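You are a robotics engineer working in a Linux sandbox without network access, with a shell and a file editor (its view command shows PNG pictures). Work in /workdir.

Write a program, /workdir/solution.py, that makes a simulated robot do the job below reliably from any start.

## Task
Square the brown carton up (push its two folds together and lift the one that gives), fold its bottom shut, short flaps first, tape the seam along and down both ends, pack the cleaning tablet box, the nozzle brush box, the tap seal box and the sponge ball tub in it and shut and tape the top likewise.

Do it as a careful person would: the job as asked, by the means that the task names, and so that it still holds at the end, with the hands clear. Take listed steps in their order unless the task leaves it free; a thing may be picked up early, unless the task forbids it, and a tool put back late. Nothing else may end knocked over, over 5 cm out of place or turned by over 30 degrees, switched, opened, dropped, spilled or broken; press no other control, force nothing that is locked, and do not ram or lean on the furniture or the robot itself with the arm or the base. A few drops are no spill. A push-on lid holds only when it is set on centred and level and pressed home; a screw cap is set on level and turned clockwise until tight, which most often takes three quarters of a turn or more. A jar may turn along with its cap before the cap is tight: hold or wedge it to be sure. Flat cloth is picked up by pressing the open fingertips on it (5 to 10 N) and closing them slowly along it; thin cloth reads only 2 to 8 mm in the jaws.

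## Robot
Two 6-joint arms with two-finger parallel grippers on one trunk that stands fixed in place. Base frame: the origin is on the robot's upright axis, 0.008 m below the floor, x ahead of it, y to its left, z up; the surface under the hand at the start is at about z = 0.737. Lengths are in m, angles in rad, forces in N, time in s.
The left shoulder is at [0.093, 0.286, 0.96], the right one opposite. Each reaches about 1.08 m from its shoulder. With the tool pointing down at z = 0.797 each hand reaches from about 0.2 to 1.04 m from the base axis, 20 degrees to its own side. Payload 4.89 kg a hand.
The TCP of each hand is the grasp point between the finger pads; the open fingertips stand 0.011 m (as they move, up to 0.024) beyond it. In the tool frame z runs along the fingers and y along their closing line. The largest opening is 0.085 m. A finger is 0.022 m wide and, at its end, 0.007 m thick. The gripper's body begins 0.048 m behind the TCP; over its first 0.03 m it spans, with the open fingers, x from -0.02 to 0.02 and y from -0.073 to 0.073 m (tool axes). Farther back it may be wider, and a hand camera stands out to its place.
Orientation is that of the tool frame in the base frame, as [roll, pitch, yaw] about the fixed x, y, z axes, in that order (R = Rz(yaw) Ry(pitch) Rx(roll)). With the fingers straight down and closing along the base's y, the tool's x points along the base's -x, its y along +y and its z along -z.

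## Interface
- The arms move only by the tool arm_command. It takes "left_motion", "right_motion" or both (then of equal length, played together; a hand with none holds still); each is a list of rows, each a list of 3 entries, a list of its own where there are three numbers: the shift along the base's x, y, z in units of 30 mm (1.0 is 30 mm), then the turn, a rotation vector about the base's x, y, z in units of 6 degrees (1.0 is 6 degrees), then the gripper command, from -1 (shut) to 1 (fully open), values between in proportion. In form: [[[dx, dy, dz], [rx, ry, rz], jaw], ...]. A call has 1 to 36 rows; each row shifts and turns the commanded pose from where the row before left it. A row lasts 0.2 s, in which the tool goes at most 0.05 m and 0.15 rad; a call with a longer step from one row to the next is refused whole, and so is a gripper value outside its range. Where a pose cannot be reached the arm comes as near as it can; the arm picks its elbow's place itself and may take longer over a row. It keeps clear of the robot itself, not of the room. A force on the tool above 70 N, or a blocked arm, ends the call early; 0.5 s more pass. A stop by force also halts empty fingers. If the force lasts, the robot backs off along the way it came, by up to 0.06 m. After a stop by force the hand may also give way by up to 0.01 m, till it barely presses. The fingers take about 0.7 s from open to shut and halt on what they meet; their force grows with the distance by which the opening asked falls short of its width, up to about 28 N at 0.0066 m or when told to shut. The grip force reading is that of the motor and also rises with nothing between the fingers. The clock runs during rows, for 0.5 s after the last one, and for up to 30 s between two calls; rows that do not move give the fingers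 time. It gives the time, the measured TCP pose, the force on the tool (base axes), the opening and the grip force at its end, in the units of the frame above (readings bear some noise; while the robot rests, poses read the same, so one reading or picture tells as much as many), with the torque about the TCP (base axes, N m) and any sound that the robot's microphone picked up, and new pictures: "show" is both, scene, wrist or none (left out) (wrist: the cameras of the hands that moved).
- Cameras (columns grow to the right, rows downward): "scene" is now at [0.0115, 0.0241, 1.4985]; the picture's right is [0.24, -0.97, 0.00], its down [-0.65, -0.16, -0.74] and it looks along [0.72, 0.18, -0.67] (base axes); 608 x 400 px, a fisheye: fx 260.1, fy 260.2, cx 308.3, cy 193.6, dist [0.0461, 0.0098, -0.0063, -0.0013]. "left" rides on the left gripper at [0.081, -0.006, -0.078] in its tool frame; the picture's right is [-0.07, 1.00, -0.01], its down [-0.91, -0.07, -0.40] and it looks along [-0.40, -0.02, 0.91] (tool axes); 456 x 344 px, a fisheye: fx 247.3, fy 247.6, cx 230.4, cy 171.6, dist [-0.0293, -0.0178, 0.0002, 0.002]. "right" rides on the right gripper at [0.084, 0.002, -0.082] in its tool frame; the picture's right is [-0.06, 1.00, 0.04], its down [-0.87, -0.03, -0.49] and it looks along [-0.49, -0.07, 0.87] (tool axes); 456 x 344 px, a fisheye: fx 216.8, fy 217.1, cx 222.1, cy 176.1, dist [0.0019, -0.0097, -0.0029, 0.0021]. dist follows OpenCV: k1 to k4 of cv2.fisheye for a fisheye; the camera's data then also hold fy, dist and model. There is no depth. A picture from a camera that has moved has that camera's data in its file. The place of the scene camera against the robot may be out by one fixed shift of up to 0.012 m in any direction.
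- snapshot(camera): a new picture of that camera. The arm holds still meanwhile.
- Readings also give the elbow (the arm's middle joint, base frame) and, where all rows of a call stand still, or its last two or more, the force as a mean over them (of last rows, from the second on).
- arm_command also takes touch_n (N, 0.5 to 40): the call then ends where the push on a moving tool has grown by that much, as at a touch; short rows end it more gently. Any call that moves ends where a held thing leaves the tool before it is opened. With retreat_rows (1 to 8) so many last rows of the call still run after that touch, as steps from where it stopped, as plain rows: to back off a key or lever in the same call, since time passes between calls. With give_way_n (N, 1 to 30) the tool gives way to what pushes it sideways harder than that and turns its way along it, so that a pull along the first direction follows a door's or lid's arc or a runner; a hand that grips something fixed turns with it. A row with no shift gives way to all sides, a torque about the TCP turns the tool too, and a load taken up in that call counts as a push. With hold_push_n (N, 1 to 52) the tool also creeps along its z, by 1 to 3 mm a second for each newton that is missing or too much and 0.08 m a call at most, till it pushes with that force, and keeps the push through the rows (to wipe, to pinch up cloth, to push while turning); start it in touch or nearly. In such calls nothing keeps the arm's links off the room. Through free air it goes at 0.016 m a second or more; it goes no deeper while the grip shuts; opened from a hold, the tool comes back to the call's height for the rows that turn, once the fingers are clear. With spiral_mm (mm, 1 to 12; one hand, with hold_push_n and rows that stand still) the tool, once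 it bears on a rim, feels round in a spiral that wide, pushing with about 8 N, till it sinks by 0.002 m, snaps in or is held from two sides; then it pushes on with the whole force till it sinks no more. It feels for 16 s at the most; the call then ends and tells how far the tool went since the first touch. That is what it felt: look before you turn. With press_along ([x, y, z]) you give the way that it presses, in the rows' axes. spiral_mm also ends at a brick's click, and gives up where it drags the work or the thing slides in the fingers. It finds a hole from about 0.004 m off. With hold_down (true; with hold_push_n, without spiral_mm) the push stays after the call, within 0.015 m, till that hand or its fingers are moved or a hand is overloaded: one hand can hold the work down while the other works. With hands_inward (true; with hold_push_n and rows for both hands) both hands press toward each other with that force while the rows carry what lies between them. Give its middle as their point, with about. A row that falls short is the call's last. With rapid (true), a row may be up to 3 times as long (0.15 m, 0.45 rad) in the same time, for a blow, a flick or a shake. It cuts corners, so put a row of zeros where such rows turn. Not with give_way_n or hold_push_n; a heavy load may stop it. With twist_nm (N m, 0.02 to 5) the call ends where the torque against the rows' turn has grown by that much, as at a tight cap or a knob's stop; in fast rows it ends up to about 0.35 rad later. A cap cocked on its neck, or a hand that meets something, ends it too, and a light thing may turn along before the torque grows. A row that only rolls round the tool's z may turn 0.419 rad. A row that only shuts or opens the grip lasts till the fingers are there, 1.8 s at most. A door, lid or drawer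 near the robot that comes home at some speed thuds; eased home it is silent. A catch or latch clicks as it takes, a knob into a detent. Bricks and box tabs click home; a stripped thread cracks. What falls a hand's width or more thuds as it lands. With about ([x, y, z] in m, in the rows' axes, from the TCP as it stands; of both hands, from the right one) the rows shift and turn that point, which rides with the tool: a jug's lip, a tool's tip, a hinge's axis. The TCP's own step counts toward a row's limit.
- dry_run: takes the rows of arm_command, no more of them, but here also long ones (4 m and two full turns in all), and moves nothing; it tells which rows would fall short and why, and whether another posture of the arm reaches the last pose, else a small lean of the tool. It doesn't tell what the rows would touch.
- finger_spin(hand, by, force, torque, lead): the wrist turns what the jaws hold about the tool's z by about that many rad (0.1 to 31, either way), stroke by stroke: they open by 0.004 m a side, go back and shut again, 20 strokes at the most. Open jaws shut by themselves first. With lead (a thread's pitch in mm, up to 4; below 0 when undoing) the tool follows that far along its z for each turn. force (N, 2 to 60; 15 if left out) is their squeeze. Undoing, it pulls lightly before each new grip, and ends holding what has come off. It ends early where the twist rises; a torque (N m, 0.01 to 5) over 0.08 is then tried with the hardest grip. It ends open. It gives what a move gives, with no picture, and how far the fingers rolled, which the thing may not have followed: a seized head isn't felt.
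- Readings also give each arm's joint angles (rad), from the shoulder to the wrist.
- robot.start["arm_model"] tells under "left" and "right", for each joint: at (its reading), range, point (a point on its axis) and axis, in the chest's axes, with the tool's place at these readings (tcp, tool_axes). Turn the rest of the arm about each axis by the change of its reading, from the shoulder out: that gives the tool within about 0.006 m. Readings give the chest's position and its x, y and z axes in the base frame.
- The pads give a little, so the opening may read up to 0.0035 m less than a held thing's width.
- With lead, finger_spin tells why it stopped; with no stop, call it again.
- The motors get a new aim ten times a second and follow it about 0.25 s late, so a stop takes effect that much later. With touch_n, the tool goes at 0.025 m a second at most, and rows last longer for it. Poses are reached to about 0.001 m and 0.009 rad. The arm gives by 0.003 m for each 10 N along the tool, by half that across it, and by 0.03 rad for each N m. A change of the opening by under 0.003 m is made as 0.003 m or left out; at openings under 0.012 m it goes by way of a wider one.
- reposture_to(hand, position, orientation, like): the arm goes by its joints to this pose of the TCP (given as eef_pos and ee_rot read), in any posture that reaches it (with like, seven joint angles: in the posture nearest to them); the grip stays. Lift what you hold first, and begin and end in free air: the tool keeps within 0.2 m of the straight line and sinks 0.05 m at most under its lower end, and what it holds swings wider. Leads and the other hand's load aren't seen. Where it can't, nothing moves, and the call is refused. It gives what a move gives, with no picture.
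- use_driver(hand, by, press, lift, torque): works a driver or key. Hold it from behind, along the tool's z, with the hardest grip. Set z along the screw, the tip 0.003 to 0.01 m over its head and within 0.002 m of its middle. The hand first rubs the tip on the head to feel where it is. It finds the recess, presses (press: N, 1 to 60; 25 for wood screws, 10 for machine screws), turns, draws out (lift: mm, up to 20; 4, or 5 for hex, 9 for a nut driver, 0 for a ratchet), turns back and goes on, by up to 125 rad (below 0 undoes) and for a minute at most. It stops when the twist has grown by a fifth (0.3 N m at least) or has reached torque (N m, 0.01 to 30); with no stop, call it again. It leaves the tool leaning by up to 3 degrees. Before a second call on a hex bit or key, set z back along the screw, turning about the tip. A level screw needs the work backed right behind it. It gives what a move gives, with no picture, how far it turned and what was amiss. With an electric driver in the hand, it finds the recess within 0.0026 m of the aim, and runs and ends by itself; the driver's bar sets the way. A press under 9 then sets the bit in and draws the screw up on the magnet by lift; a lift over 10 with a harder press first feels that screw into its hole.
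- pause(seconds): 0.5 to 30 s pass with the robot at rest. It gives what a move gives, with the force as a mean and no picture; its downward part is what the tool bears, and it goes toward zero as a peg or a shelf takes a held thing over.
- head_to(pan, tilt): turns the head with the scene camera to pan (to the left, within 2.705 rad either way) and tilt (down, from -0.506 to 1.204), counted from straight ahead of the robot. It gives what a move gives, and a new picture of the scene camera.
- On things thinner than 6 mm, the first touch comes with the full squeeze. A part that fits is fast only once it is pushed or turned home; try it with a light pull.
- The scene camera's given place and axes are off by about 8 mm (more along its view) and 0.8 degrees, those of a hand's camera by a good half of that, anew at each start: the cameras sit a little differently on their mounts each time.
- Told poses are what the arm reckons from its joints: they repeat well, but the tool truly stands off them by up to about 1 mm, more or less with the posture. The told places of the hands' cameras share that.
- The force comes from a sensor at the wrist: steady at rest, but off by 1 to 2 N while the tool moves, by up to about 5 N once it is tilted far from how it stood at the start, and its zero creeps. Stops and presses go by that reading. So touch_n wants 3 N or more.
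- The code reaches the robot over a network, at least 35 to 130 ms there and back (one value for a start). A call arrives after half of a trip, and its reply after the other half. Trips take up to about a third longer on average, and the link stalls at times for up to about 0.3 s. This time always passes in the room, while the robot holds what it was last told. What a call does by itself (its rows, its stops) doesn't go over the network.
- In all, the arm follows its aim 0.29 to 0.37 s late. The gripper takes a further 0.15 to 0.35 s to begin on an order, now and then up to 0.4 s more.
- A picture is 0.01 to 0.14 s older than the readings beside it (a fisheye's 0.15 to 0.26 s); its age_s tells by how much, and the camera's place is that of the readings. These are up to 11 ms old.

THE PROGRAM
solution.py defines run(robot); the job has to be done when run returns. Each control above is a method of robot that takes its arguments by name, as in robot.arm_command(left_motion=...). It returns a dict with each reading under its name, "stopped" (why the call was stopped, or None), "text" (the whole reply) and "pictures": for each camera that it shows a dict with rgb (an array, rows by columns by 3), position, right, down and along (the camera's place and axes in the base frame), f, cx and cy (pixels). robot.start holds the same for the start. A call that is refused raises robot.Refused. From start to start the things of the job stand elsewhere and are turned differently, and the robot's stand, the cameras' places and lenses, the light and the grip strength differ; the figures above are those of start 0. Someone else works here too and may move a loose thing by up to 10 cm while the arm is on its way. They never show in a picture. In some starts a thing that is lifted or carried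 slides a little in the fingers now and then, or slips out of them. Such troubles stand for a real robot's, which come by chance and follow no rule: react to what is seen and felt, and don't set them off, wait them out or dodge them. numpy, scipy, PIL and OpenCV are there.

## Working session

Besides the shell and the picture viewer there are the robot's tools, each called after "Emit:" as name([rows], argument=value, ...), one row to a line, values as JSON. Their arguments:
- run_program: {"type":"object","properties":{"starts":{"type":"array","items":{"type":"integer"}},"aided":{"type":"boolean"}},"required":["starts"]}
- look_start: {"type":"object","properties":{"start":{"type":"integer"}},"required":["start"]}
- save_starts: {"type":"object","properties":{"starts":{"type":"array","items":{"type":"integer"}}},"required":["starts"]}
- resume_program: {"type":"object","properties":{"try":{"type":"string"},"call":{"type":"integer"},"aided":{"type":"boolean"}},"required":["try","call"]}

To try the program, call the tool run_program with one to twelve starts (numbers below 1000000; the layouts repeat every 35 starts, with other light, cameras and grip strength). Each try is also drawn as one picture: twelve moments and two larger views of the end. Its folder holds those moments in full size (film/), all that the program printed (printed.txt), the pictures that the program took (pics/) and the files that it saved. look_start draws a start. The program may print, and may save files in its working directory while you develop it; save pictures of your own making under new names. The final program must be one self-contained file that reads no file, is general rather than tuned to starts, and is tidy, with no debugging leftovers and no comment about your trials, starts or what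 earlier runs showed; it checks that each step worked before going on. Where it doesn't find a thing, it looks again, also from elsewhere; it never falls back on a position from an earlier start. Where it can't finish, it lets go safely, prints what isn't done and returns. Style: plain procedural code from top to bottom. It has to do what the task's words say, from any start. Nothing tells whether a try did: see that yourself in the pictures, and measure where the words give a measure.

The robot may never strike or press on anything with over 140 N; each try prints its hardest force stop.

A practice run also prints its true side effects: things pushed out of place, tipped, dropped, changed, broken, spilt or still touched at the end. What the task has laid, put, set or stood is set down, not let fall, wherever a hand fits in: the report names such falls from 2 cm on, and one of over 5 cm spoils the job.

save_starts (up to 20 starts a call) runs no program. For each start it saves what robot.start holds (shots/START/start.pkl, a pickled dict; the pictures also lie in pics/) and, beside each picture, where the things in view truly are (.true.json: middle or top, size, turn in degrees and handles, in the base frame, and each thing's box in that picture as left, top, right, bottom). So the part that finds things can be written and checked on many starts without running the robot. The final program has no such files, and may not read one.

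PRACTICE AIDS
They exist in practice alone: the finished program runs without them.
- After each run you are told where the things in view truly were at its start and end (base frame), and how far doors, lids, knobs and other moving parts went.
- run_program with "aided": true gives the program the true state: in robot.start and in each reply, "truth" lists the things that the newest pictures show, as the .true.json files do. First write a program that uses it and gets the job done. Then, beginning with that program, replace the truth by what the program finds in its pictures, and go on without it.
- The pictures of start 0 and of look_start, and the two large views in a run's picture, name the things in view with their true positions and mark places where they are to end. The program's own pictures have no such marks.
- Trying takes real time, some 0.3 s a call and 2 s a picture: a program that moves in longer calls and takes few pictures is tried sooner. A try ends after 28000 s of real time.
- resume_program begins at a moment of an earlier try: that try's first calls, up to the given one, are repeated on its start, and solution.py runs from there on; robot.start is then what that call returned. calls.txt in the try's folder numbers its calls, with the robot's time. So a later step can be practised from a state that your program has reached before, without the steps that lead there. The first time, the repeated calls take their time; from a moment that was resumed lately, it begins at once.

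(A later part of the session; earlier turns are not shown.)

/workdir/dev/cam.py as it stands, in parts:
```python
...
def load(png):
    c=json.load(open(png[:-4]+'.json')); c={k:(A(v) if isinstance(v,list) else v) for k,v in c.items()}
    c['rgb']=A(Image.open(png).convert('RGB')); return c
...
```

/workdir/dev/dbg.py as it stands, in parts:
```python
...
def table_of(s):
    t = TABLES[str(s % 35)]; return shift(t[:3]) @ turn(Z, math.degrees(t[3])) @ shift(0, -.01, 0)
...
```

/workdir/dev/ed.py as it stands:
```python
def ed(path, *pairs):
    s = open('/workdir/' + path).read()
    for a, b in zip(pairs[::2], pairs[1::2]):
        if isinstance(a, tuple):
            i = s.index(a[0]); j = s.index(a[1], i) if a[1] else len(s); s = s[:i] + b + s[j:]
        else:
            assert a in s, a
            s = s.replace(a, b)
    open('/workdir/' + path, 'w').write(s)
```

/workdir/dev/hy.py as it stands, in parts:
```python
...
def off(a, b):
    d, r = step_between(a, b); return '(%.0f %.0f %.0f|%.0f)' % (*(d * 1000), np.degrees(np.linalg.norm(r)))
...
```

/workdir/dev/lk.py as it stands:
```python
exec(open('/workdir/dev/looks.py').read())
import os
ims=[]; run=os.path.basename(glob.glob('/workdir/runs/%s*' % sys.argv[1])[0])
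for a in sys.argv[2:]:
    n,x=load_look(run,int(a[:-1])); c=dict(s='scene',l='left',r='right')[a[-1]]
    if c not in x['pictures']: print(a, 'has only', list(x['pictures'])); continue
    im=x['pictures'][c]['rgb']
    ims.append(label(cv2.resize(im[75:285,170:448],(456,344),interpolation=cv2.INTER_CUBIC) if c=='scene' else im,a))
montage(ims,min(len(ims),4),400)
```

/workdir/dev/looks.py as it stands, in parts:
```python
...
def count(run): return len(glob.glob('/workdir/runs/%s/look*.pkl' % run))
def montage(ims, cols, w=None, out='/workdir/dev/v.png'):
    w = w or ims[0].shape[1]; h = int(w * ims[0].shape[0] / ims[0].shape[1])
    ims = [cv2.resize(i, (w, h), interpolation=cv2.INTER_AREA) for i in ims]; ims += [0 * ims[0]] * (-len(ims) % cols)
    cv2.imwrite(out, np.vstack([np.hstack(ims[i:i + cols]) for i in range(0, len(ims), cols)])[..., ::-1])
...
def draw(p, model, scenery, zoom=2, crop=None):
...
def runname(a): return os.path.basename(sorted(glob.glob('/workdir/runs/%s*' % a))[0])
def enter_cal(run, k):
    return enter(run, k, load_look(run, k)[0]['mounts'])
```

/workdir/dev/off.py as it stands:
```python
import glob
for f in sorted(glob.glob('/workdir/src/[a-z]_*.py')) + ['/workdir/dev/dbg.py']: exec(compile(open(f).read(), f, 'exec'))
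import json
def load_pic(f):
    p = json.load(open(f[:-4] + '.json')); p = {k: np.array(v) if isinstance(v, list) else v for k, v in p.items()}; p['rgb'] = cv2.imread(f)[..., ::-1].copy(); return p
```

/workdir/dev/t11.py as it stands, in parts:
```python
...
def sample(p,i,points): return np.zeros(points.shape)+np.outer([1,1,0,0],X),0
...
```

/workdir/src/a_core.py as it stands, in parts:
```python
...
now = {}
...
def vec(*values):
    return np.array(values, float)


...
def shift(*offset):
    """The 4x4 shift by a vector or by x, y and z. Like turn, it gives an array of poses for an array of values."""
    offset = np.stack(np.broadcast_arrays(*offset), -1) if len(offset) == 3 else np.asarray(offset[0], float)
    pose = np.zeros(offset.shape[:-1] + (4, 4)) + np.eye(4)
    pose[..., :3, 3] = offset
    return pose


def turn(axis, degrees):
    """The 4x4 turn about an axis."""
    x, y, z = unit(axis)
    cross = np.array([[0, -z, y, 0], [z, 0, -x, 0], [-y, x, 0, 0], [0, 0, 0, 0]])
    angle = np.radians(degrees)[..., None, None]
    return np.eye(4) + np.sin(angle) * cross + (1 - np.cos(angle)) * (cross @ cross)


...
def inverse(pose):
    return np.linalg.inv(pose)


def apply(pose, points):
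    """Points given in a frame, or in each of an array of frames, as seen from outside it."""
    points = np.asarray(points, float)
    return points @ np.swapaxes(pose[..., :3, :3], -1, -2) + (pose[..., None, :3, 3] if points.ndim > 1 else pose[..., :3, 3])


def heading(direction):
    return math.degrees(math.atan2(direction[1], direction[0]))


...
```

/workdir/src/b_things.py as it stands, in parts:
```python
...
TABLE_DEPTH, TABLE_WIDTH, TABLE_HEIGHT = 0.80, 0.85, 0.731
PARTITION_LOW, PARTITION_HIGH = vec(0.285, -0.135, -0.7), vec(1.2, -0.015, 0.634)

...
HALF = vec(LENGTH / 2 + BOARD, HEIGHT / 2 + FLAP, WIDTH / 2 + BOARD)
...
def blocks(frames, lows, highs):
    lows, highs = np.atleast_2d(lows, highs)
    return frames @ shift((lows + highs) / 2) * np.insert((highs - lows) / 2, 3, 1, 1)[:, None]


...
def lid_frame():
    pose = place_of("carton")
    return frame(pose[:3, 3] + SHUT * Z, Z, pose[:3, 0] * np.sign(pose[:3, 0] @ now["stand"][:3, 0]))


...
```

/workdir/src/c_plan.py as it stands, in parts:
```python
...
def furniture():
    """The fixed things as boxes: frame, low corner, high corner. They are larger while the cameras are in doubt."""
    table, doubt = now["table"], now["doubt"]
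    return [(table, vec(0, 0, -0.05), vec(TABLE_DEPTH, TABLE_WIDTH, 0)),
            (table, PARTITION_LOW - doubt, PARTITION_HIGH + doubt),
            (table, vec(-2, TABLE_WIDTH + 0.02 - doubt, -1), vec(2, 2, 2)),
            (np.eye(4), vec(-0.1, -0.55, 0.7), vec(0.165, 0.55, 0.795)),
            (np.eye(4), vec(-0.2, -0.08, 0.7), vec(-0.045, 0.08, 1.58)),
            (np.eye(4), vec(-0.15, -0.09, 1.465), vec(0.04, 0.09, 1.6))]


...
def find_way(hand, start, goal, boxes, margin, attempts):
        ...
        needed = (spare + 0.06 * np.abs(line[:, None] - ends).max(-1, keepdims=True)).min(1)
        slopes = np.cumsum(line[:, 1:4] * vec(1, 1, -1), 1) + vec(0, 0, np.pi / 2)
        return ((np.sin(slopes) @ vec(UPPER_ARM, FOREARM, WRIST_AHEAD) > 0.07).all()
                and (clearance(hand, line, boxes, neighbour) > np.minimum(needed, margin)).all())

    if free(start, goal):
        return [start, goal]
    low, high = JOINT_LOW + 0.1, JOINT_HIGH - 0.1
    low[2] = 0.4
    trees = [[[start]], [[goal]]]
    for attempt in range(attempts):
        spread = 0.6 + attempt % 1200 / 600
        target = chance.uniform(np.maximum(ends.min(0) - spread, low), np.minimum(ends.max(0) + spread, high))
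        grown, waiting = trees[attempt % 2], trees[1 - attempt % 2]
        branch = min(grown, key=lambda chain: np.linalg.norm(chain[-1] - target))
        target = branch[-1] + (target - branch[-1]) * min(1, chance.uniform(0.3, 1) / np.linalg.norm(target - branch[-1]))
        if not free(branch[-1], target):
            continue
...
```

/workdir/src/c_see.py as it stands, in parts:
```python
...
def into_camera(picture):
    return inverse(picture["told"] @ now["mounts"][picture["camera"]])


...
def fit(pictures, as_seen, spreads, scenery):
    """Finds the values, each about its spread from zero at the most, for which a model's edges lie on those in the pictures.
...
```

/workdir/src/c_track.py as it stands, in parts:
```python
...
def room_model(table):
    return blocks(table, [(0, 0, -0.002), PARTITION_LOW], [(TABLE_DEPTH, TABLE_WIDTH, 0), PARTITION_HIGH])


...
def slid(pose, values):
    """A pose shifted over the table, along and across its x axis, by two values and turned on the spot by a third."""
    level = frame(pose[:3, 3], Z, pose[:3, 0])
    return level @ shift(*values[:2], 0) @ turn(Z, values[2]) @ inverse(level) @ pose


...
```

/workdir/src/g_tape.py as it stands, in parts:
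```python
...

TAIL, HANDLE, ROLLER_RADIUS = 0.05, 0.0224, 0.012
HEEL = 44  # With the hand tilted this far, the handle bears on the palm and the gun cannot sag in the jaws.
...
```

View /workdir/dev/v.png

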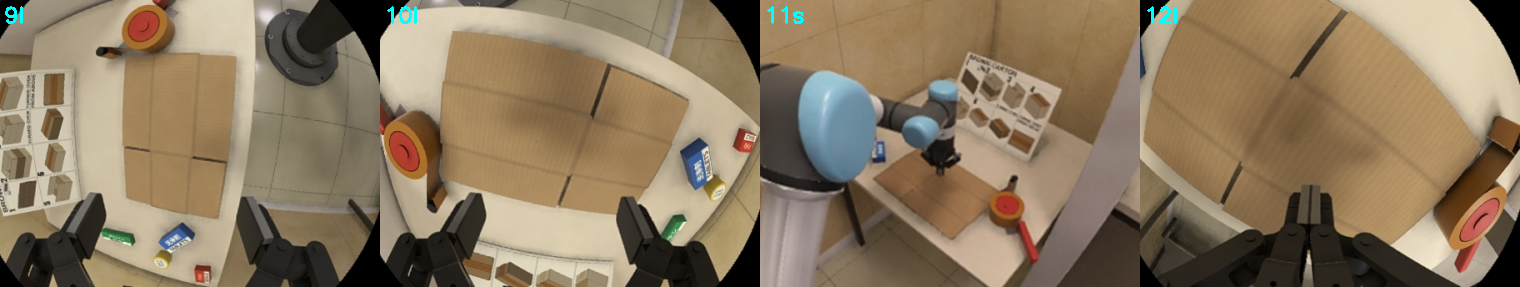

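```bash
cd /workdir && export OMP_NUM_THREADS=1 OPENBLAS_NUM_THREADS=1 && cat > /tmp/q.py <<'E'
exec(open('/workdir/dev/looks.py').read())
ims = []
for r in sorted(glob.glob('/workdir/runs/100_*')):
    s = int(r.split('start')[1]); n = pickle.load(open(r + '/s1.pkl', 'rb'))[0]; E = inverse(table_of(s)) @ n['table']; print(s, (E[:3, 3] * 1000).round(), round(heading(E[:3, 0]), 1), end='; ')
for s, k in ((108, 1), (215, 1)):
    x, ps, T = enter_cal('100_start%d' % s, k); now['table'] = table_of(s)
    ims.append(draw(ps[0], np.concatenate([room_model(now['table']), blocks(now['table'], (.285, -1, -.7), (1.2, -.135, .13))]), np.zeros((0, 4, 4))))
montage(ims, 2, 800)
E
python3 /tmp/q.py; grep -l "beer mug" shots/*/pics/*.true.json | head -3; python3 - <<'E'
import glob, json, numpy as np
exec(open('/workdir/dev/off.py').read())
seen = {}
for f in glob.glob('/workdir/shots/*/pics/*.true.json'):
    s = int(f.split('/')[3]); d = json.load(open(f)); d = d if isinstance(d, list) else next(v for v in d.values() if isinstance(v, list))
    for t in d:
        if 'centre' in t and not any(w in t['name'] for w in ('carton', 'box', 'tub', 'gun')): seen.setdefault(t['name'], []).append(np.r_[apply(inverse(table_of(s)), t['centre']), t.get('size', [])].round(2))
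for k, v in seen.items(): print(k, len(v), v[0], v[-1])
print(apply(inverse(table_of(218)), [0.58, -0.803, 0.922]))
E
```

```text
108 [-29.   4.  -0.] -0.4; 200 [-4. -2.  0.] -0.6; 201 [-18.  13.   0.] -0.2; 210 [ 4. -5.  0.] -0.2; 211 [-3.  7. -0.] 0.1; 212 [ 1. 10.  0.] -1.0; 214 [  1. -10.  -0.] 0.1; 215 [-1. 14.  0.] -0.2; 216 [-17.  13.  -1.] -0.5; 217 [-15.   8.  -0.] -0.8; 218 [ 3. -9.  1.] -1.2; 219 [-13.  23.   0.] -0.5; [ 0.7155 -0.2485  0.188 ]Traceback (most recent call last):
  File "/tmp/q.py", line 6, in <module>
    x, ps, T = enter_cal('100_start%d' % s, k); now['table'] = table_of(s)
               ~~~~~~~~~^^^^^^^^^^^^^^^^^^^^^^
  File "<string>", line 62, in enter_cal
  File "<string>", line 20, in enter
  File "/workdir/dev/dbg.py", line 113, in true_things
    out.setdefault('carton leaflet', (now['table'], [(vec(.44, .1, 0), vec(.7, .72, .27))]))
                                      ~~~^^^^^^^^^
KeyError: 'table'
```

View /workdir/dev/v.png

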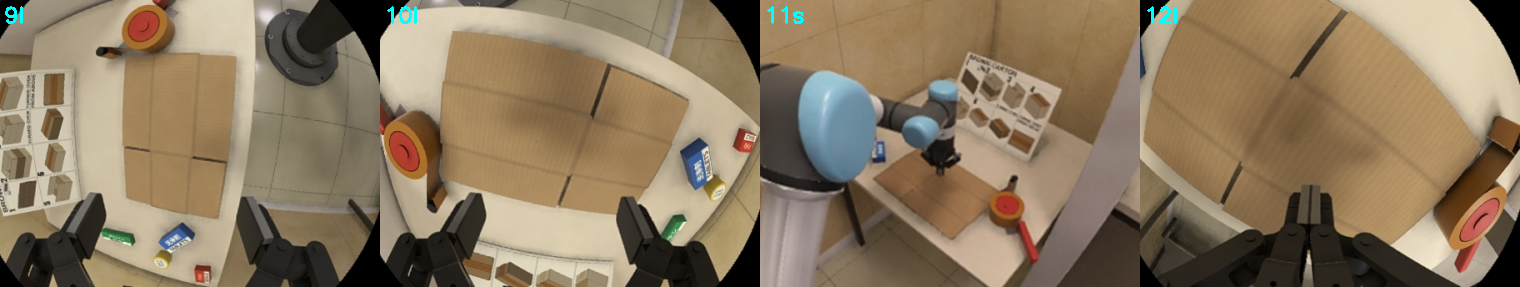

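```bash
cd /workdir && export OMP_NUM_THREADS=1 OPENBLAS_NUM_THREADS=1 && cat > /tmp/q.py <<'E'
exec(open('/workdir/dev/looks.py').read())
ims = []
for s, k in ((108, 18), (219, 11)):
    x, ps, T = enter_cal('100_start%d' % s, k); n = pickle.load(open('/workdir/runs/100_start%d/s1.pkl' % s, 'rb'))[0]; now['table'] = n['table']; now['mounts'] = n['mounts']
    ims.append(draw(ps[0], np.concatenate([room_model(now['table']), blocks(now['table'], (.4, -1, 0), (1.2, -.135, .11))]), np.zeros((0, 4, 4))))
montage(ims, 2, 900)
E
python3 /tmp/q.py
```

```text
(no output)
```

View /workdir/dev/v.png

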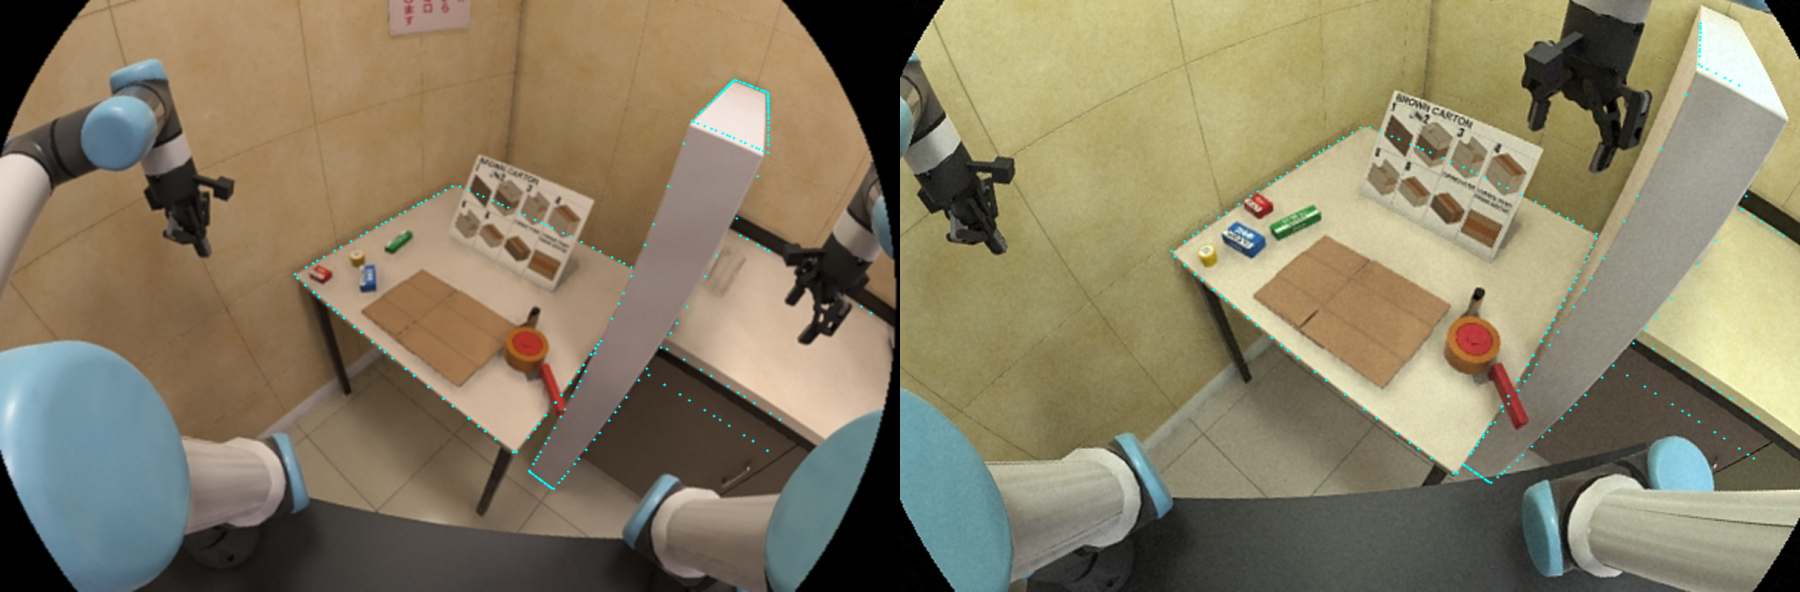

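```bash
cd /workdir && export OMP_NUM_THREADS=1 OPENBLAS_NUM_THREADS=1 && cat > /tmp/q.py <<'E'
exec(open('/workdir/dev/looks.py').read())
for r in sorted(glob.glob('/workdir/runs/100_*') + glob.glob('/workdir/runs/095_*'))[int(sys.argv[1])::2]:
    run = os.path.basename(r); P = []
    for k in range(3, 20):
        x, ps, T = enter_cal(run, k)
        if 'stand' in now: break
        P += ps
    P = P[-9:]; t0 = now['table']
    def model(v):
        t = slid(t0, v); return np.concatenate([room_model(t)[:1], room_model(t @ shift(v[3], v[4], v[5]))[1:]])
    v, s = max((fit(P, lambda v, p: into_camera(p) @ model(v), vec(.015, .015, 1.5, .015, .015, .01), np.zeros((0, 4, 4))) for _ in range(3)), key=lambda f: f[1].mean())
    print(run, (v * [1000, 1000, 1, 1000, 1000, 1000]).round(1), (s * 100).astype(int), (now['mounts']['scene'][:3, 3] * 1000).round())
E
(python3 /tmp/q.py 0 & python3 /tmp/q.py 1; wait) | sort
```

```text
095_start10 [-1.2  0.6 -0.2  2.2  3.9 -6.1] [69 70 72 59 68 80] [2. 0. 3.]
095_start108 [ 0.3 -1.1  0.   0.1  5.6 -8.5] [75 80 80 56 81 86] [-1. -5. 14.]
095_start119 [ 1.1 -1.7  0.1 -5.4 14.  -0.4] [62 69 69 55 57 60] [16.  1.  2.]
095_start34 [-0.1 -0.3 -0.   2.9  2.6 -7.2] [62 58 60 32 55 49] [  5. -13.  11.]
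095_start92 [-1.1  0.5 -0.1  0.3  5.8 -0. ] [66 70 69 67 66  0] [11.  6. 23.]
100_start108 [ 0.2 -1.4  0.  -2.3  4.7 -7.5] [76 80 81 53 81 86] [-1. -6. 13.]
100_start200 [-0.5 -1.1 -0.1  2.8  5.2 -5.3] [70 81 79 48 83 82] [-8. -2.  7.]
100_start201 [ 0.5 -1.4  0.1 -3.2  5.4 -5.7] [71 80 76 67 79 85] [ 5.  2. 13.]
100_start210 [-0.4 -0.7 -0.1 -4.5  6.7 -1.6] [65 72 73 45 66 85] [-5.  0. 14.]
100_start211 [-1.1 -1.  -0.1  4.   3.1 -4.3] [54 73 67 47 74 86] [-6.  4.  1.]
100_start212 [-0.2 -0.7 -0.  -3.5  4.9 -1.8] [73 73 70 67 71 80] [ 7. -4. 19.]
100_start214 [-0.2 -0.4 -0.  -0.4  3.9 -6.4] [73 72 70 70 61 68] [10. -1. 20.]
100_start215 [-1.3  0.  -0.3  1.5  5.  -6.3] [70 71 72 57 73 89] [ 7. -5.  0.]
100_start216 [-0.7 -1.  -0.1  2.5  4.3 -2.8] [62 75 72 41 75 76] [-8.  0. 11.]
100_start217 [-0.3 -0.7 -0.   1.   3.  -4.4] [64 76 70 46 77 67] [-1. -8. 22.]
100_start218 [-0.1 -1.2 -0.   0.5  4.5 -3.6] [72 77 76 53 74 78] [11. -8. 12.]
100_start219 [-0.7 -0.5 -0.1  2.1  2.5 -7.8] [63 63 65 38 54 51] [ -4. -10.  23.]
true_K resid 0.12360551041201506
true_K resid 0.12831839845350212
true_K resid 0.12831839845350212
true_K resid 0.13046423529797613
true_K resid 0.1352766921054096
```

```bash
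cd /workdir && export OMP_NUM_THREADS=1 OPENBLAS_NUM_THREADS=1 && python3 - <<'E'
exec(open('dev/ed.py').read())
ed('src/b_things.py', 'vec(0.285, -0.135, -0.7), vec(1.2, -0.015, 0.634)', 'vec(0.285, -0.132, -0.7), vec(1.2, -0.012, 0.63)')
ed('src/c_plan.py',
'''    """The fixed things as boxes: frame, low corner, high corner. They are larger while the cameras are in doubt."""''',
'''    """The table, the partition, the wall, the robot's trunk, neck and head, and the counter beyond the partition.

    Each is a box: frame, low corner, high corner. The near ones are larger while the cameras are in doubt."""''',
'''vec(0.04, 0.09, 1.6))]''', '''vec(0.04, 0.09, 1.6)),
            (table, vec(0.37, -2, -0.7), vec(1.2, -0.13, 0.28))]''',
'''    low[2] = 0.4
''', '''    low[0], high[0], low[2] = -1.7, 1.7, 0.4
''')
E
cat > dev/ls.py <<'E'
exec(open('/workdir/dev/looks.py').read())
run = runname(sys.argv[1])
for k in range(int(sys.argv[2]), min(int(sys.argv[3]), count(run)) + 1):
    n, x = pickle.load(open('/workdir/runs/%s/look%03d.pkl' % (run, k), 'rb')); print(k, x['what'][:3], ''.join(c[0] for c in x['pictures']), (n['held'] or {}).get('name', '')[:3], round(n['reading']['clock']), end=' | ')
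E
python3 dev/ls.py 100_start217 56 70; sed -n 489,512p runs/100_start217/calls.txt | tr '\n' ';'
```

```text
(no output)
```

```bash
cd /workdir && export OMP_NUM_THREADS=1 OPENBLAS_NUM_THREADS=1 && python3 dev/lk.py 100_start217 62l 62r 63l 64l && cp dev/v.png dev/v1.png; python3 dev/ls.py 100_start212 60 68; python3 dev/lk.py 100_start212 64l 64r 65l 66l 65r 66r; python3 -c "
import cv2,numpy as np
cv2.imwrite('dev/v.png',np.vstack([cv2.imread('dev/v1.png'),cv2.imread('dev/v.png')]))"; sed -n 503,522p runs/100_start212/calls.txt | tr '\n' ';'
```

```text
60 car slr  1281 | 61 gun sl  1314 | 62 gun l gun 1337 | 63 car slr gun 1359 | 64 car slr gun 1364 | 65 che l  1467 | 66 che l  1472 | 67 car sl  1474 | 68 car slr  1509 | 65r has only ['left']
66r has only ['left']
```

View /workdir/dev/v.png

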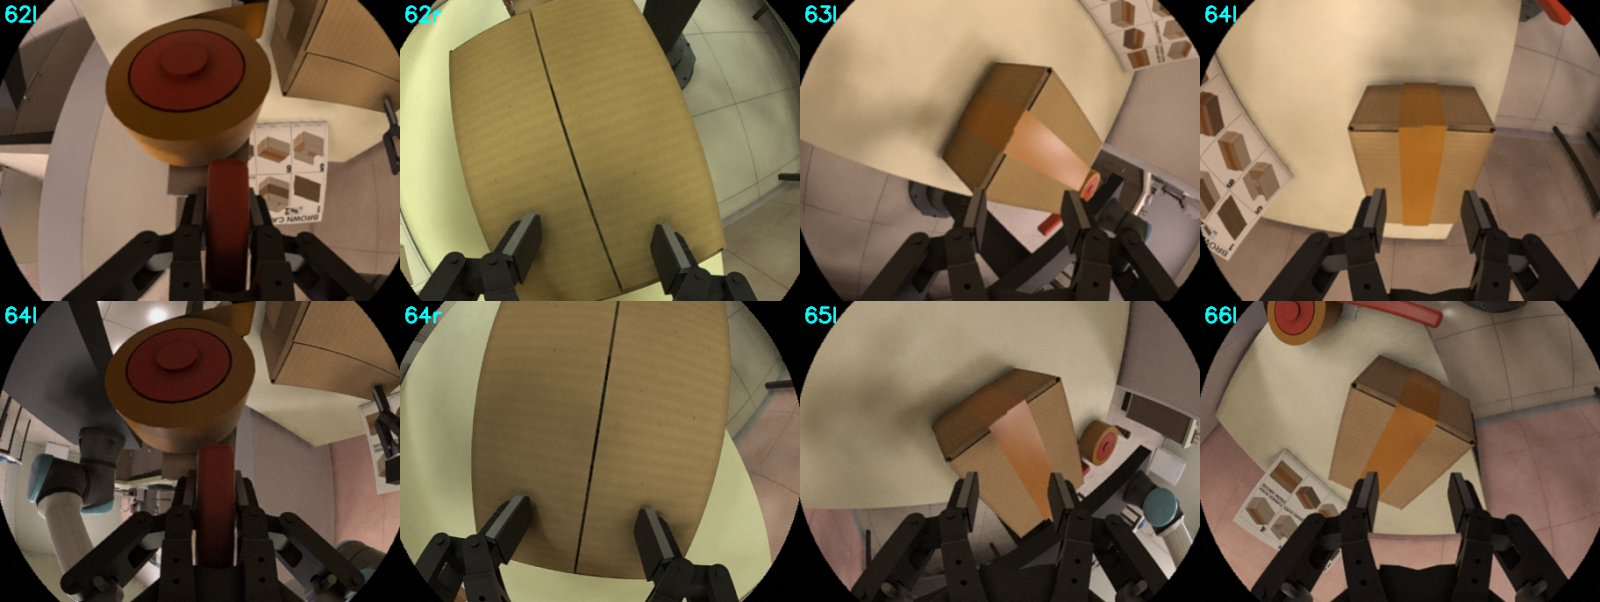

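```bash
cd /workdir && export OMP_NUM_THREADS=1 OPENBLAS_NUM_THREADS=1 && python3 - <<'E'
exec(open('dev/ed.py').read())
ed('src/g_tape.py', 'ROLLER_RADIUS = 0.05,', 'ROLLER_RADIUS = 0.045,')
E
cat > dev/v10.py <<'E'
exec(open('/workdir/dev/looks.py').read())
band = np.array([(HALF[0], 0, -z) for z in (0.012, 0.02, 0.028)] + [(x, 0, -0.002) for x in (0.1, 0.08, 0.06, 0.04, 0.02)])
for r in sorted(sum([glob.glob('/workdir/runs/%s*' % a) for a in sys.argv[1:]], [])):
    run = os.path.basename(r); i = 0; out_ = []
    for k in range(20, count(run) + 1):
        if pickle.load(open('%s/look%03d.pkl' % (r, k), 'rb'))[1]['what'] != 'check_tape': continue
        x, (p,), T = enter_cal(run, k); side = (-1, 1)[i % 2]; i += 1
        out = lid_frame() @ turn(Z, 90 - 90 * side); blur = cv2.GaussianBlur(p['tones'], (0, 0), 1.5)
        t, _ = sample(p, blur, apply(into_camera(p) @ out, band[:, None] + np.outer([-0.01, 0.01, -0.04, 0.04, -.065, .065], Y)))
        f = lambda d: (d[..., 0] - d[..., 1]).min(1)
        a, b = f(t[:, :2] - t[:, 2:4]), f(t[:, 2:4] - t[:, 4:])
        out_.append('%3d %3d /%2d' % (100 * a[:3].min(), 100 * a[3:].min(), 100 * b.max()))
    print(run[-3:], ' | '.join(out_))
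E
python3 dev/v10.py 095 100 | grep -v resid
```

```text
t10  12  19 / 0 |  15  17 / 0 |  13  19 / 0 |  11  18 / 0
108 
119  13   0 / 0 |  16  20 / 0 |  13   0 / 0 |  15  18 / 1
t34   6  -6 / 0 |  18  19 / 0 |  10   0 / 0 |  17  19 / 0
t92  13  19 / 0 |  15  16 / 0 |  15  18 / 0 |  12  16 / 0
108   7  11 / 0 |  13  17 / 1 |   8   7 / 0 |  13  17 / 0
200  10   0 / 1 |  13  17 / 0 |  11  -1 / 0 |  14  16 / 0
201  10   8 / 0 |  17  12 / 1 |  11   4 / 0 |  15  17 / 0
210   8   1 / 0 |  14  13 / 0 |  10   0 / 0 |  14   9 / 0 |  10  -3 / 0 |  14  10 / 0
211   3   2 / 0 |  15  18 / 0 |  12  10 / 0 |  15  18 / 0
212   7   0 / 0 |  16  19 / 0 |   9   1 / 0 |  15  18 / 0
214  13  14 / 0 |  13  17 / 0 |  13   9 / 0 |  16  21 / 0
215  12  17 / 1 |  13  16 / 1 |  13  17 / 0 |  14  17 / 0
216   9  -1 / 0 |  17  17 / 0 |  12  -3 / 0 |  15  17 / 0
217  12   0 / 0 |  14  15 / 0 |  12   0 / 0 |  13  16 / 0
218  12  15 / 0 |  13  16 / 0 |  11  10 / 0 |  13  16 / 0
219  13  -2 / 0 |  15  17 / 0 |  13   0 / 0 |  15  17 / 0
```

```bash
cd /workdir && wc -l src/* && cat dev/final.sh && cat src/g_tape.py
```

```text
  286 src/a_core.py
  122 src/b_things.py
  264 src/c_plan.py
  136 src/c_see.py
  178 src/c_track.py
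  149 src/c_view.py
  158 src/d_carry.py
  203 src/e_turn.py
  136 src/f_fold.py
  184 src/g_tape.py
   83 src/i_pack.py
   67 src/z_run.py
 1966 total
#!/bin/bash
cd /workdir; cat src/[a-z]_*.py | grep -v -e 'now\["spare"\] =' -e 'now\["support"\] =' > solution.py; python3 -m py_compile solution.py; wc -l solution.py


# ---------------------------------------------------------------- taping

TAIL, HANDLE, ROLLER_RADIUS = 0.045, 0.0224, 0.012
HEEL = 44  # With the hand tilted this far, the handle bears on the palm and the gun cannot sag in the jaws.
HOLDING = dict(ahead_x=(-0.09, -0.05, -0.02), ahead_lean=(-40, -15, 0), ahead_spin=(-35, 0, 35),
               aside_x=(-0.08, 0, 0.08), aside_lean_x=(-45, 0, 45), aside_lean_y=(0, 30, 55), aside_spin=(-60, 80, 220))


def gun_grip(tilt=HEEL, camera=1):
    return shift(-0.042 - 0.02 * sin(tilt), -0.0175, 0) @ turn(Y, -tilt) @ DOWN @ turn(Z, 90 - 90 * camera)


def roller_at(lid, x, z, pitch):
    """The gun upright over the seam, its roller's axle at x and z, its handle raised by pitch from the drawing direction."""
    return lid @ shift(x, 0, z) @ turn(Y, pitch) @ turn(X, 90) @ shift(-ROLLER)


def strip(lid):
    """The gun's way up the first end and onto the lid, and from there along the seam and down the far end."""
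    end = HALF[0]
    onto = [(end + x, z, 90) for x, z in ((0.04, -TAIL), (0.001, -TAIL), (0.001, -0.008), (0.012, 0.003), (0.006, 0.013),
                                          (-0.008, 0.012), (-0.012, 0.0085), (-0.05, 0.0085))]
    along = [*[(x, z, pitch) for x, z, pitch in ((end - 0.05, 0.008, 90), (0.02, 0.008, 87), (-0.02, 0.008, 77), (-0.06, 0.0075, 63))],
             *[(-end - x, z, 42) for x, z in ((-0.008, 0.006), (0.003, 0.006), (0.012, 0.006), (0.018, -0.003), (0.005, -0.003),
                                              (0.018, -0.003), (0.018, -0.015), (0.005, -0.015), (0.005, -TAIL))]]
    cut = [(-end - 0.006, -TAIL, 54), (-end - 0.04, -TAIL + 0.01, 60)]
    return [roller_at(lid, *np.transpose(part)) for part in (onto, along, cut)]


def holding_poses(lid, ahead_x, ahead_lean, ahead_spin, aside_x, aside_lean_x, aside_lean_y, aside_spin):
    """The free hand astride the seam ahead of the gun, and then beside the seam."""
    return (fingertips_at(lid @ shift(ahead_x, 0, -FINGERTIPS[0] * sin(ahead_lean)) @ turn(Z, ahead_spin), ahead_lean, 0, 0, 0.07),
            fingertips_at(lid @ shift(aside_x, 0.056, 0.005), aside_lean_x, aside_lean_y, aside_spin))


def rate_taping(lid, grip, **holding):
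    onto, along, cut = strip(lid)
    routes = onto[..., [0, 6, 7], :, :], np.concatenate([along, cut], -3)
    ahead, aside = holding_poses(lid, **holding)
    return np.hstack([rate({"left": route @ grip, "right": pose}, {"left": 0.022, "right": gap},
                           {"left": (inverse(grip), GUN_BALLS[:-2])}, [shut_box(lid)])
                      for route, pose, gap in zip(routes, (shift(0, 0, vec(0.075, 0, 0)) @ ahead, aside), (0.07, 0))])


def rate_fetching(lid, gun):
    return rate({"left": gun @ gun_grip() @ WAY_IN}, {"left": 0.05}, work=[shut_box(lid, 0.065)])


def lay_out_work():
    """Works out where the carton has to stand for both seams to be taped, and where the gun is to lie meanwhile."""
    rim = balls_for(-vec(HALF[0], HALF[2], 0), vec(HALF[0], HALF[2], 0.03), 0.012)[:, :3]

    def rate_stand(x, y, yaw, **settings):
        room = np.min([box_distance(apply(on_table(x, y, yaw), rim), *box).min(-1) for box in loose_things()], 0)
        return np.hstack([room] + [rate_taping(on_table(x, y, yaw, height + SHUT), gun_grip(), **settings) for height in (SHUT, HALF[1])])

    def rate_rest(x, y, yaw):
        gun = on_table(x, y, yaw, GUN_HEIGHT)
        middles = apply(gun, GUN_BALLS[:, :3])
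        bench = now["table"], vec(0.03, 0.15, 0), vec(0.4, 0.6, 0.1)
        room = [(box_distance(middles, *box) - GUN_BALLS[:, 3]).min(-1) + slack
                for box, slack in ((bench, 0.025), (furniture()[1], 0), (furniture()[3], 0.012))]
        return np.hstack(room + [rate_fetching(now["stand"] @ shift(0, 0, HALF[1] + SHUT), gun)])

    with leaving_out("carton", "gun"):
        stand = choose("work on the carton", rate_stand, x=(0.11, 0.115, 0.2), y=(0.3, 0.38, 0.47),
                       yaw=(-160, -155 - heading(now["table"][:3, 0]), -80), **HOLDING)
        now["stand"] = on_table(stand["x"], stand["y"], stand["yaw"])
        rest = choose("lay the gun ready", rate_rest, x=(0.04, 0.07, 0.25), y=(0.05, 0.065, 0.13), yaw=(-70, 0, 35))
    now["gun's rest"] = rest["x"], rest["y"], rest["yaw"]


def slide_gun(*place):
    """Takes the gun by its handle and draws it over the table to a place."""
    def route(tilt, camera, lag):
        way = sliding("gun", *place, 2 ** lag)[..., [0, *range(7), 6], :, :]
        return way @ shift(0, 0, 0.011 * cos(2 * tilt)) @ gun_grip(tilt, camera) @ WAY_IN[[0, *[1] * 7, 0]]

    def rating(side, **settings):
        room = room_along(sliding("gun", *place, 2 ** settings["lag"]), GUN_BALLS)
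        return np.hstack([rate_either(side, route(**settings), 0.05), np.maximum(room / 6 + 0.025, ROOM_NEEDED)])

    with leaving_out("gun"):
        chosen = choose("slide the gun", rating, side=EITHER, camera=EITHER, tilt=(0, 15, 35), lag=(-2, 0, 2))
    hand = hand_on(chosen.pop("side"))
    now["gap"][hand] = 0.05
    close_on("gun", hand, route(**chosen), HANDLE)
    poses = shift(0, 0, 0.001) @ route(**chosen)[1:-1]
    play({hand: poses}, speed=0.025, spin=0.2, touch_n=12)
    note("gun", aim(hand) @ inverse(poses[0]) @ place_of("gun"))
    set_gaps(**{hand: 0.05})
    play({hand: [aim(hand) @ STAND_OFF]}, speed=0.08)
    see("gun")
    if not lies_near(place_of("gun"), on_table(*place, GUN_HEIGHT), 0.02, 10):
        raise RuntimeError("the gun does not lie where it should")


def fetch_gun(lid):
    """The left hand takes the gun to the seam's first end. Returns its grip, as seen there."""
    rest, grip = place_of("gun"), gun_grip()
    first = strip(lid)[0][0]
    make_way("right", [rest @ grip @ STAND_OFF, first @ grip])
    take("gun", "left", grip, 0.05, HANDLE, GUN_BALLS)
    carry(first)
    gun = see_off_table("gun", measured("left") @ inverse(grip), "left")
    if gun is None or not lies_near(gun, first, 0.025, 14):
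        raise RuntimeError("the gun does not sit right in the hand")
    now["load"]["left"] = inverse(measured("left")) @ gun, GUN_BALLS
    return inverse(gun) @ measured("left")


def bear_on(face, grip, give, free):
    """Presses the roller on a face of the carton (a frame with z out of it). Returns the grip on the gun that this touch tells."""
    press("left", -face[:3, 2], 7, give, free, 0.02)
    gun = measured("left") @ inverse(grip)
    gap = apply(inverse(face) @ gun, ROLLER)[2] - ROLLER_RADIUS
    return inverse(shift(-gap * face[:3, 2]) @ gun) @ measured("left")


def draw_tape(end, grip):
    """The right hand holds the flaps shut while the left one draws the tape up one end, along the seam and down the other."""
    lid = lid_frame()
    with leaving_out("carton"):
        holding = choose("tape the seam", lambda **holding: rate_taping(lid, grip, **holding), **HOLDING)
    now["gap"]["right"] = 0.07
    travel("right", shift(0, 0, 0.075) @ holding_poses(lid, **holding)[0])
    look_again("carton")
    ahead, aside = holding_poses(lid_frame(), **holding)
    play({"right": shift(0, 0, vec(0.075, -0.009)) @ ahead}, speed=0.05)
    note_folds(flaps(end, True), 90)
    look_again("carton")
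    lid, free = lid_frame(), feel("left")
    onto, along, cut = strip(lid)
    play({"left": onto[:2] @ grip}, speed=0.04)
    grip = bear_on(lid @ shift(HALF[0], 0, 0) @ turn(Y, 90), grip, 0.0014, free)
    for part in (onto[1:7], onto[6:]):
        play({"left": part @ grip}, speed=0.04)
        grip = bear_on(lid, grip, 0.00045, free)
    play({"right": [shift(0, 0, 0.03) @ ahead]}, speed=0.05)
    now["gap"]["right"] = 0
    travel("right", shift(0, 0, 0.03) @ aside)
    play({"right": [shift(0, 0, -0.008) @ aside]}, speed=0.05)
    play({"left": along @ grip}, speed=0.05)
    play({"left": cut @ grip}, speed=0.05, spin=0.25)
    play({"right": [shift(0, 0, 0.04) @ aside]}, speed=0.08)


def check_tape(end):
    """Looks from both ends whether the flaps stay shut and the seam and the ends differ from the bare board beside them."""
    lid, shares = lid_frame(), []
    band = np.array([(HALF[0], 0, -z) for z in (0.012, 0.02, 0.028)] + [(x, 0, -0.002) for x in (0.1, 0.08, 0.06, 0.04, 0.02)])
    for side in SIDE.values():
        out = lid @ turn(Z, 90 - 90 * side)
        hand = go_and_view(HANDS, apply(out, band[3]), distance=(0.17, 0.2, 0.28), elevation=(35, 50, 62),
                           bearing=heading(out[:3, 0]) + vec(-35, 0, 35), facing=heading(out[:3, 0]) + vec(120, 180, 240))
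        picture, = take_pictures(hand)
        points = apply(into_camera(picture) @ out, band[:, None] + np.outer([-0.01, 0.01, -0.045, 0.045], Y))
        tones, _ = sample(picture, picture["tones"], points)
        shares += list(np.linalg.norm(tones[:, :2] - tones[:, 2:], axis=-1).min(1))
    now["support"] = np.array(shares)
    see("carton", with_folds(flaps(end, True), SET * 90))
    if folds(flaps(end, True)).min() < 80 or np.sort(shares)[1] < 0.09:
        raise RuntimeError("the tape does not lie along the seam and down both ends")
    note_folds(np.r_[flaps(end, False), flaps(end, True)], 90)


def tape_seam(end):
    stand_up(end, 0.005)
    if not lies_near(place_of("gun"), on_table(*now["gun's rest"], GUN_HEIGHT), 0.025, 12):
        slide_gun(*now["gun's rest"])
    grip = fetch_gun(lid_frame())
    draw_tape(end, grip)
    rest = now["held"]["origin"]
    make_way("right", [rest @ grip @ STAND_OFF, aim("left")])
    put(rest)
    check_tape(end)


def put_gun_back():
    """Slides the parcel clear of the table's edge and of the gun's place, and the gun back there."""
    slide_carton(on_table(0.18, max(now["gun's place"][1] + 0.33, 0.42), heading(now["stand"][:3, 0] @ now["table"][:3, :3])))
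    slide_gun(*now["gun's place"])
```

```bash
cd /workdir && cat dev/v10.py && cat src/z_run.py
```

```text
exec(open('/workdir/dev/looks.py').read())
band = np.array([(HALF[0], 0, -z) for z in (0.012, 0.02, 0.028)] + [(x, 0, -0.002) for x in (0.1, 0.08, 0.06, 0.04, 0.02)])
for r in sorted(sum([glob.glob('/workdir/runs/%s*' % a) for a in sys.argv[1:]], [])):
    run = os.path.basename(r); i = 0; out_ = []
    for k in range(20, count(run) + 1):
        if pickle.load(open('%s/look%03d.pkl' % (r, k), 'rb'))[1]['what'] != 'check_tape': continue
        x, (p,), T = enter_cal(run, k); side = (-1, 1)[i % 2]; i += 1
        out = lid_frame() @ turn(Z, 90 - 90 * side); blur = cv2.GaussianBlur(p['tones'], (0, 0), 1.5)
        t, _ = sample(p, blur, apply(into_camera(p) @ out, band[:, None] + np.outer([-0.01, 0.01, -0.04, 0.04, -.065, .065], Y)))
        f = lambda d: (d[..., 0] - d[..., 1]).min(1)
        a, b = f(t[:, :2] - t[:, 2:4]), f(t[:, 2:4] - t[:, 4:])
        out_.append('%3d %3d /%2d' % (100 * a[:3].min(), 100 * a[3:].min(), 100 * b.max()))
    print(run[-3:], ' | '.join(out_))


# ---------------------------------------------------------------- the job

def back_off(hand):
    """Draws a hand straight back, or up if it points down, till it is clear of everything."""
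    way = Z if aim(hand)[2, 2] < -0.9 else -aim(hand)[:3, 2]
    poses = shift(np.outer(np.arange(0, 0.23, 0.02), way)) @ aim(hand)
    joints, reach = solve_joints(hand, poses)
    room = clearance(hand, joints, furniture() + loose_things(), standing_balls(other(hand))).min(1)
    play({hand: [poses[np.where(reach > 0, np.minimum(room, 0.015), -1).argmax()]]}, speed=0.06)


def let_go():
    """After a mishap: takes both hands off the work and puts down what one of them holds."""
    now["aim"] = {hand: measured(hand) for hand in HANDS}
    for hand in HANDS:
        if not now["load"][hand]:
            set_gaps(**{hand: min(opening(hand) + 0.01, OPEN)})
        back_off(hand)
    if now["held"] and still_held():
        put(now["held"]["origin"])
    elif now["held"]:
        name = now["held"]["name"]
        release(now["held"]["origin"])
        see(name)


def steps():
    return [("finding the things", survey),
            ("laying out the work", lay_out_work),
            ("laying the tape gun ready", lambda: slide_gun(*now["gun's rest"])),
            ("squaring the carton", square_up),
            ("standing it bottom up", lambda: stand_up(BOTTOM)),
            ("folding the bottom", fold_bottom),
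            ("taping the bottom", lambda: tape_seam(BOTTOM)),
            ("turning the carton over", lambda: stand_up(TOP)),
            *[("packing the goods", pack_next)] * len(GOODS),
            ("folding the top", fold_top),
            ("taping the top", lambda: tape_seam(TOP)),
            ("putting the tape gun back", put_gun_back),
            ("taking the hands away", clear_view)]


def attempt(what, step):
    """Tries a step, again after a mishap. Returns whether it worked."""
    for count in range(6):
        try:
            if count:
                let_go()
            step()
            return True
        except (RuntimeError, now["robot"].Refused) as trouble:
            print(f"Trouble while {what}: {trouble}")
    return False


def run(robot):
    begin(robot)
    waiting = steps()
    while waiting and attempt(*waiting[0]):
        waiting.pop(0)
    if waiting:
        attempt("letting go", let_go)
        print("Not done: " + ", ".join(dict(waiting)))
    else:
        print("The carton is packed and taped.")
```

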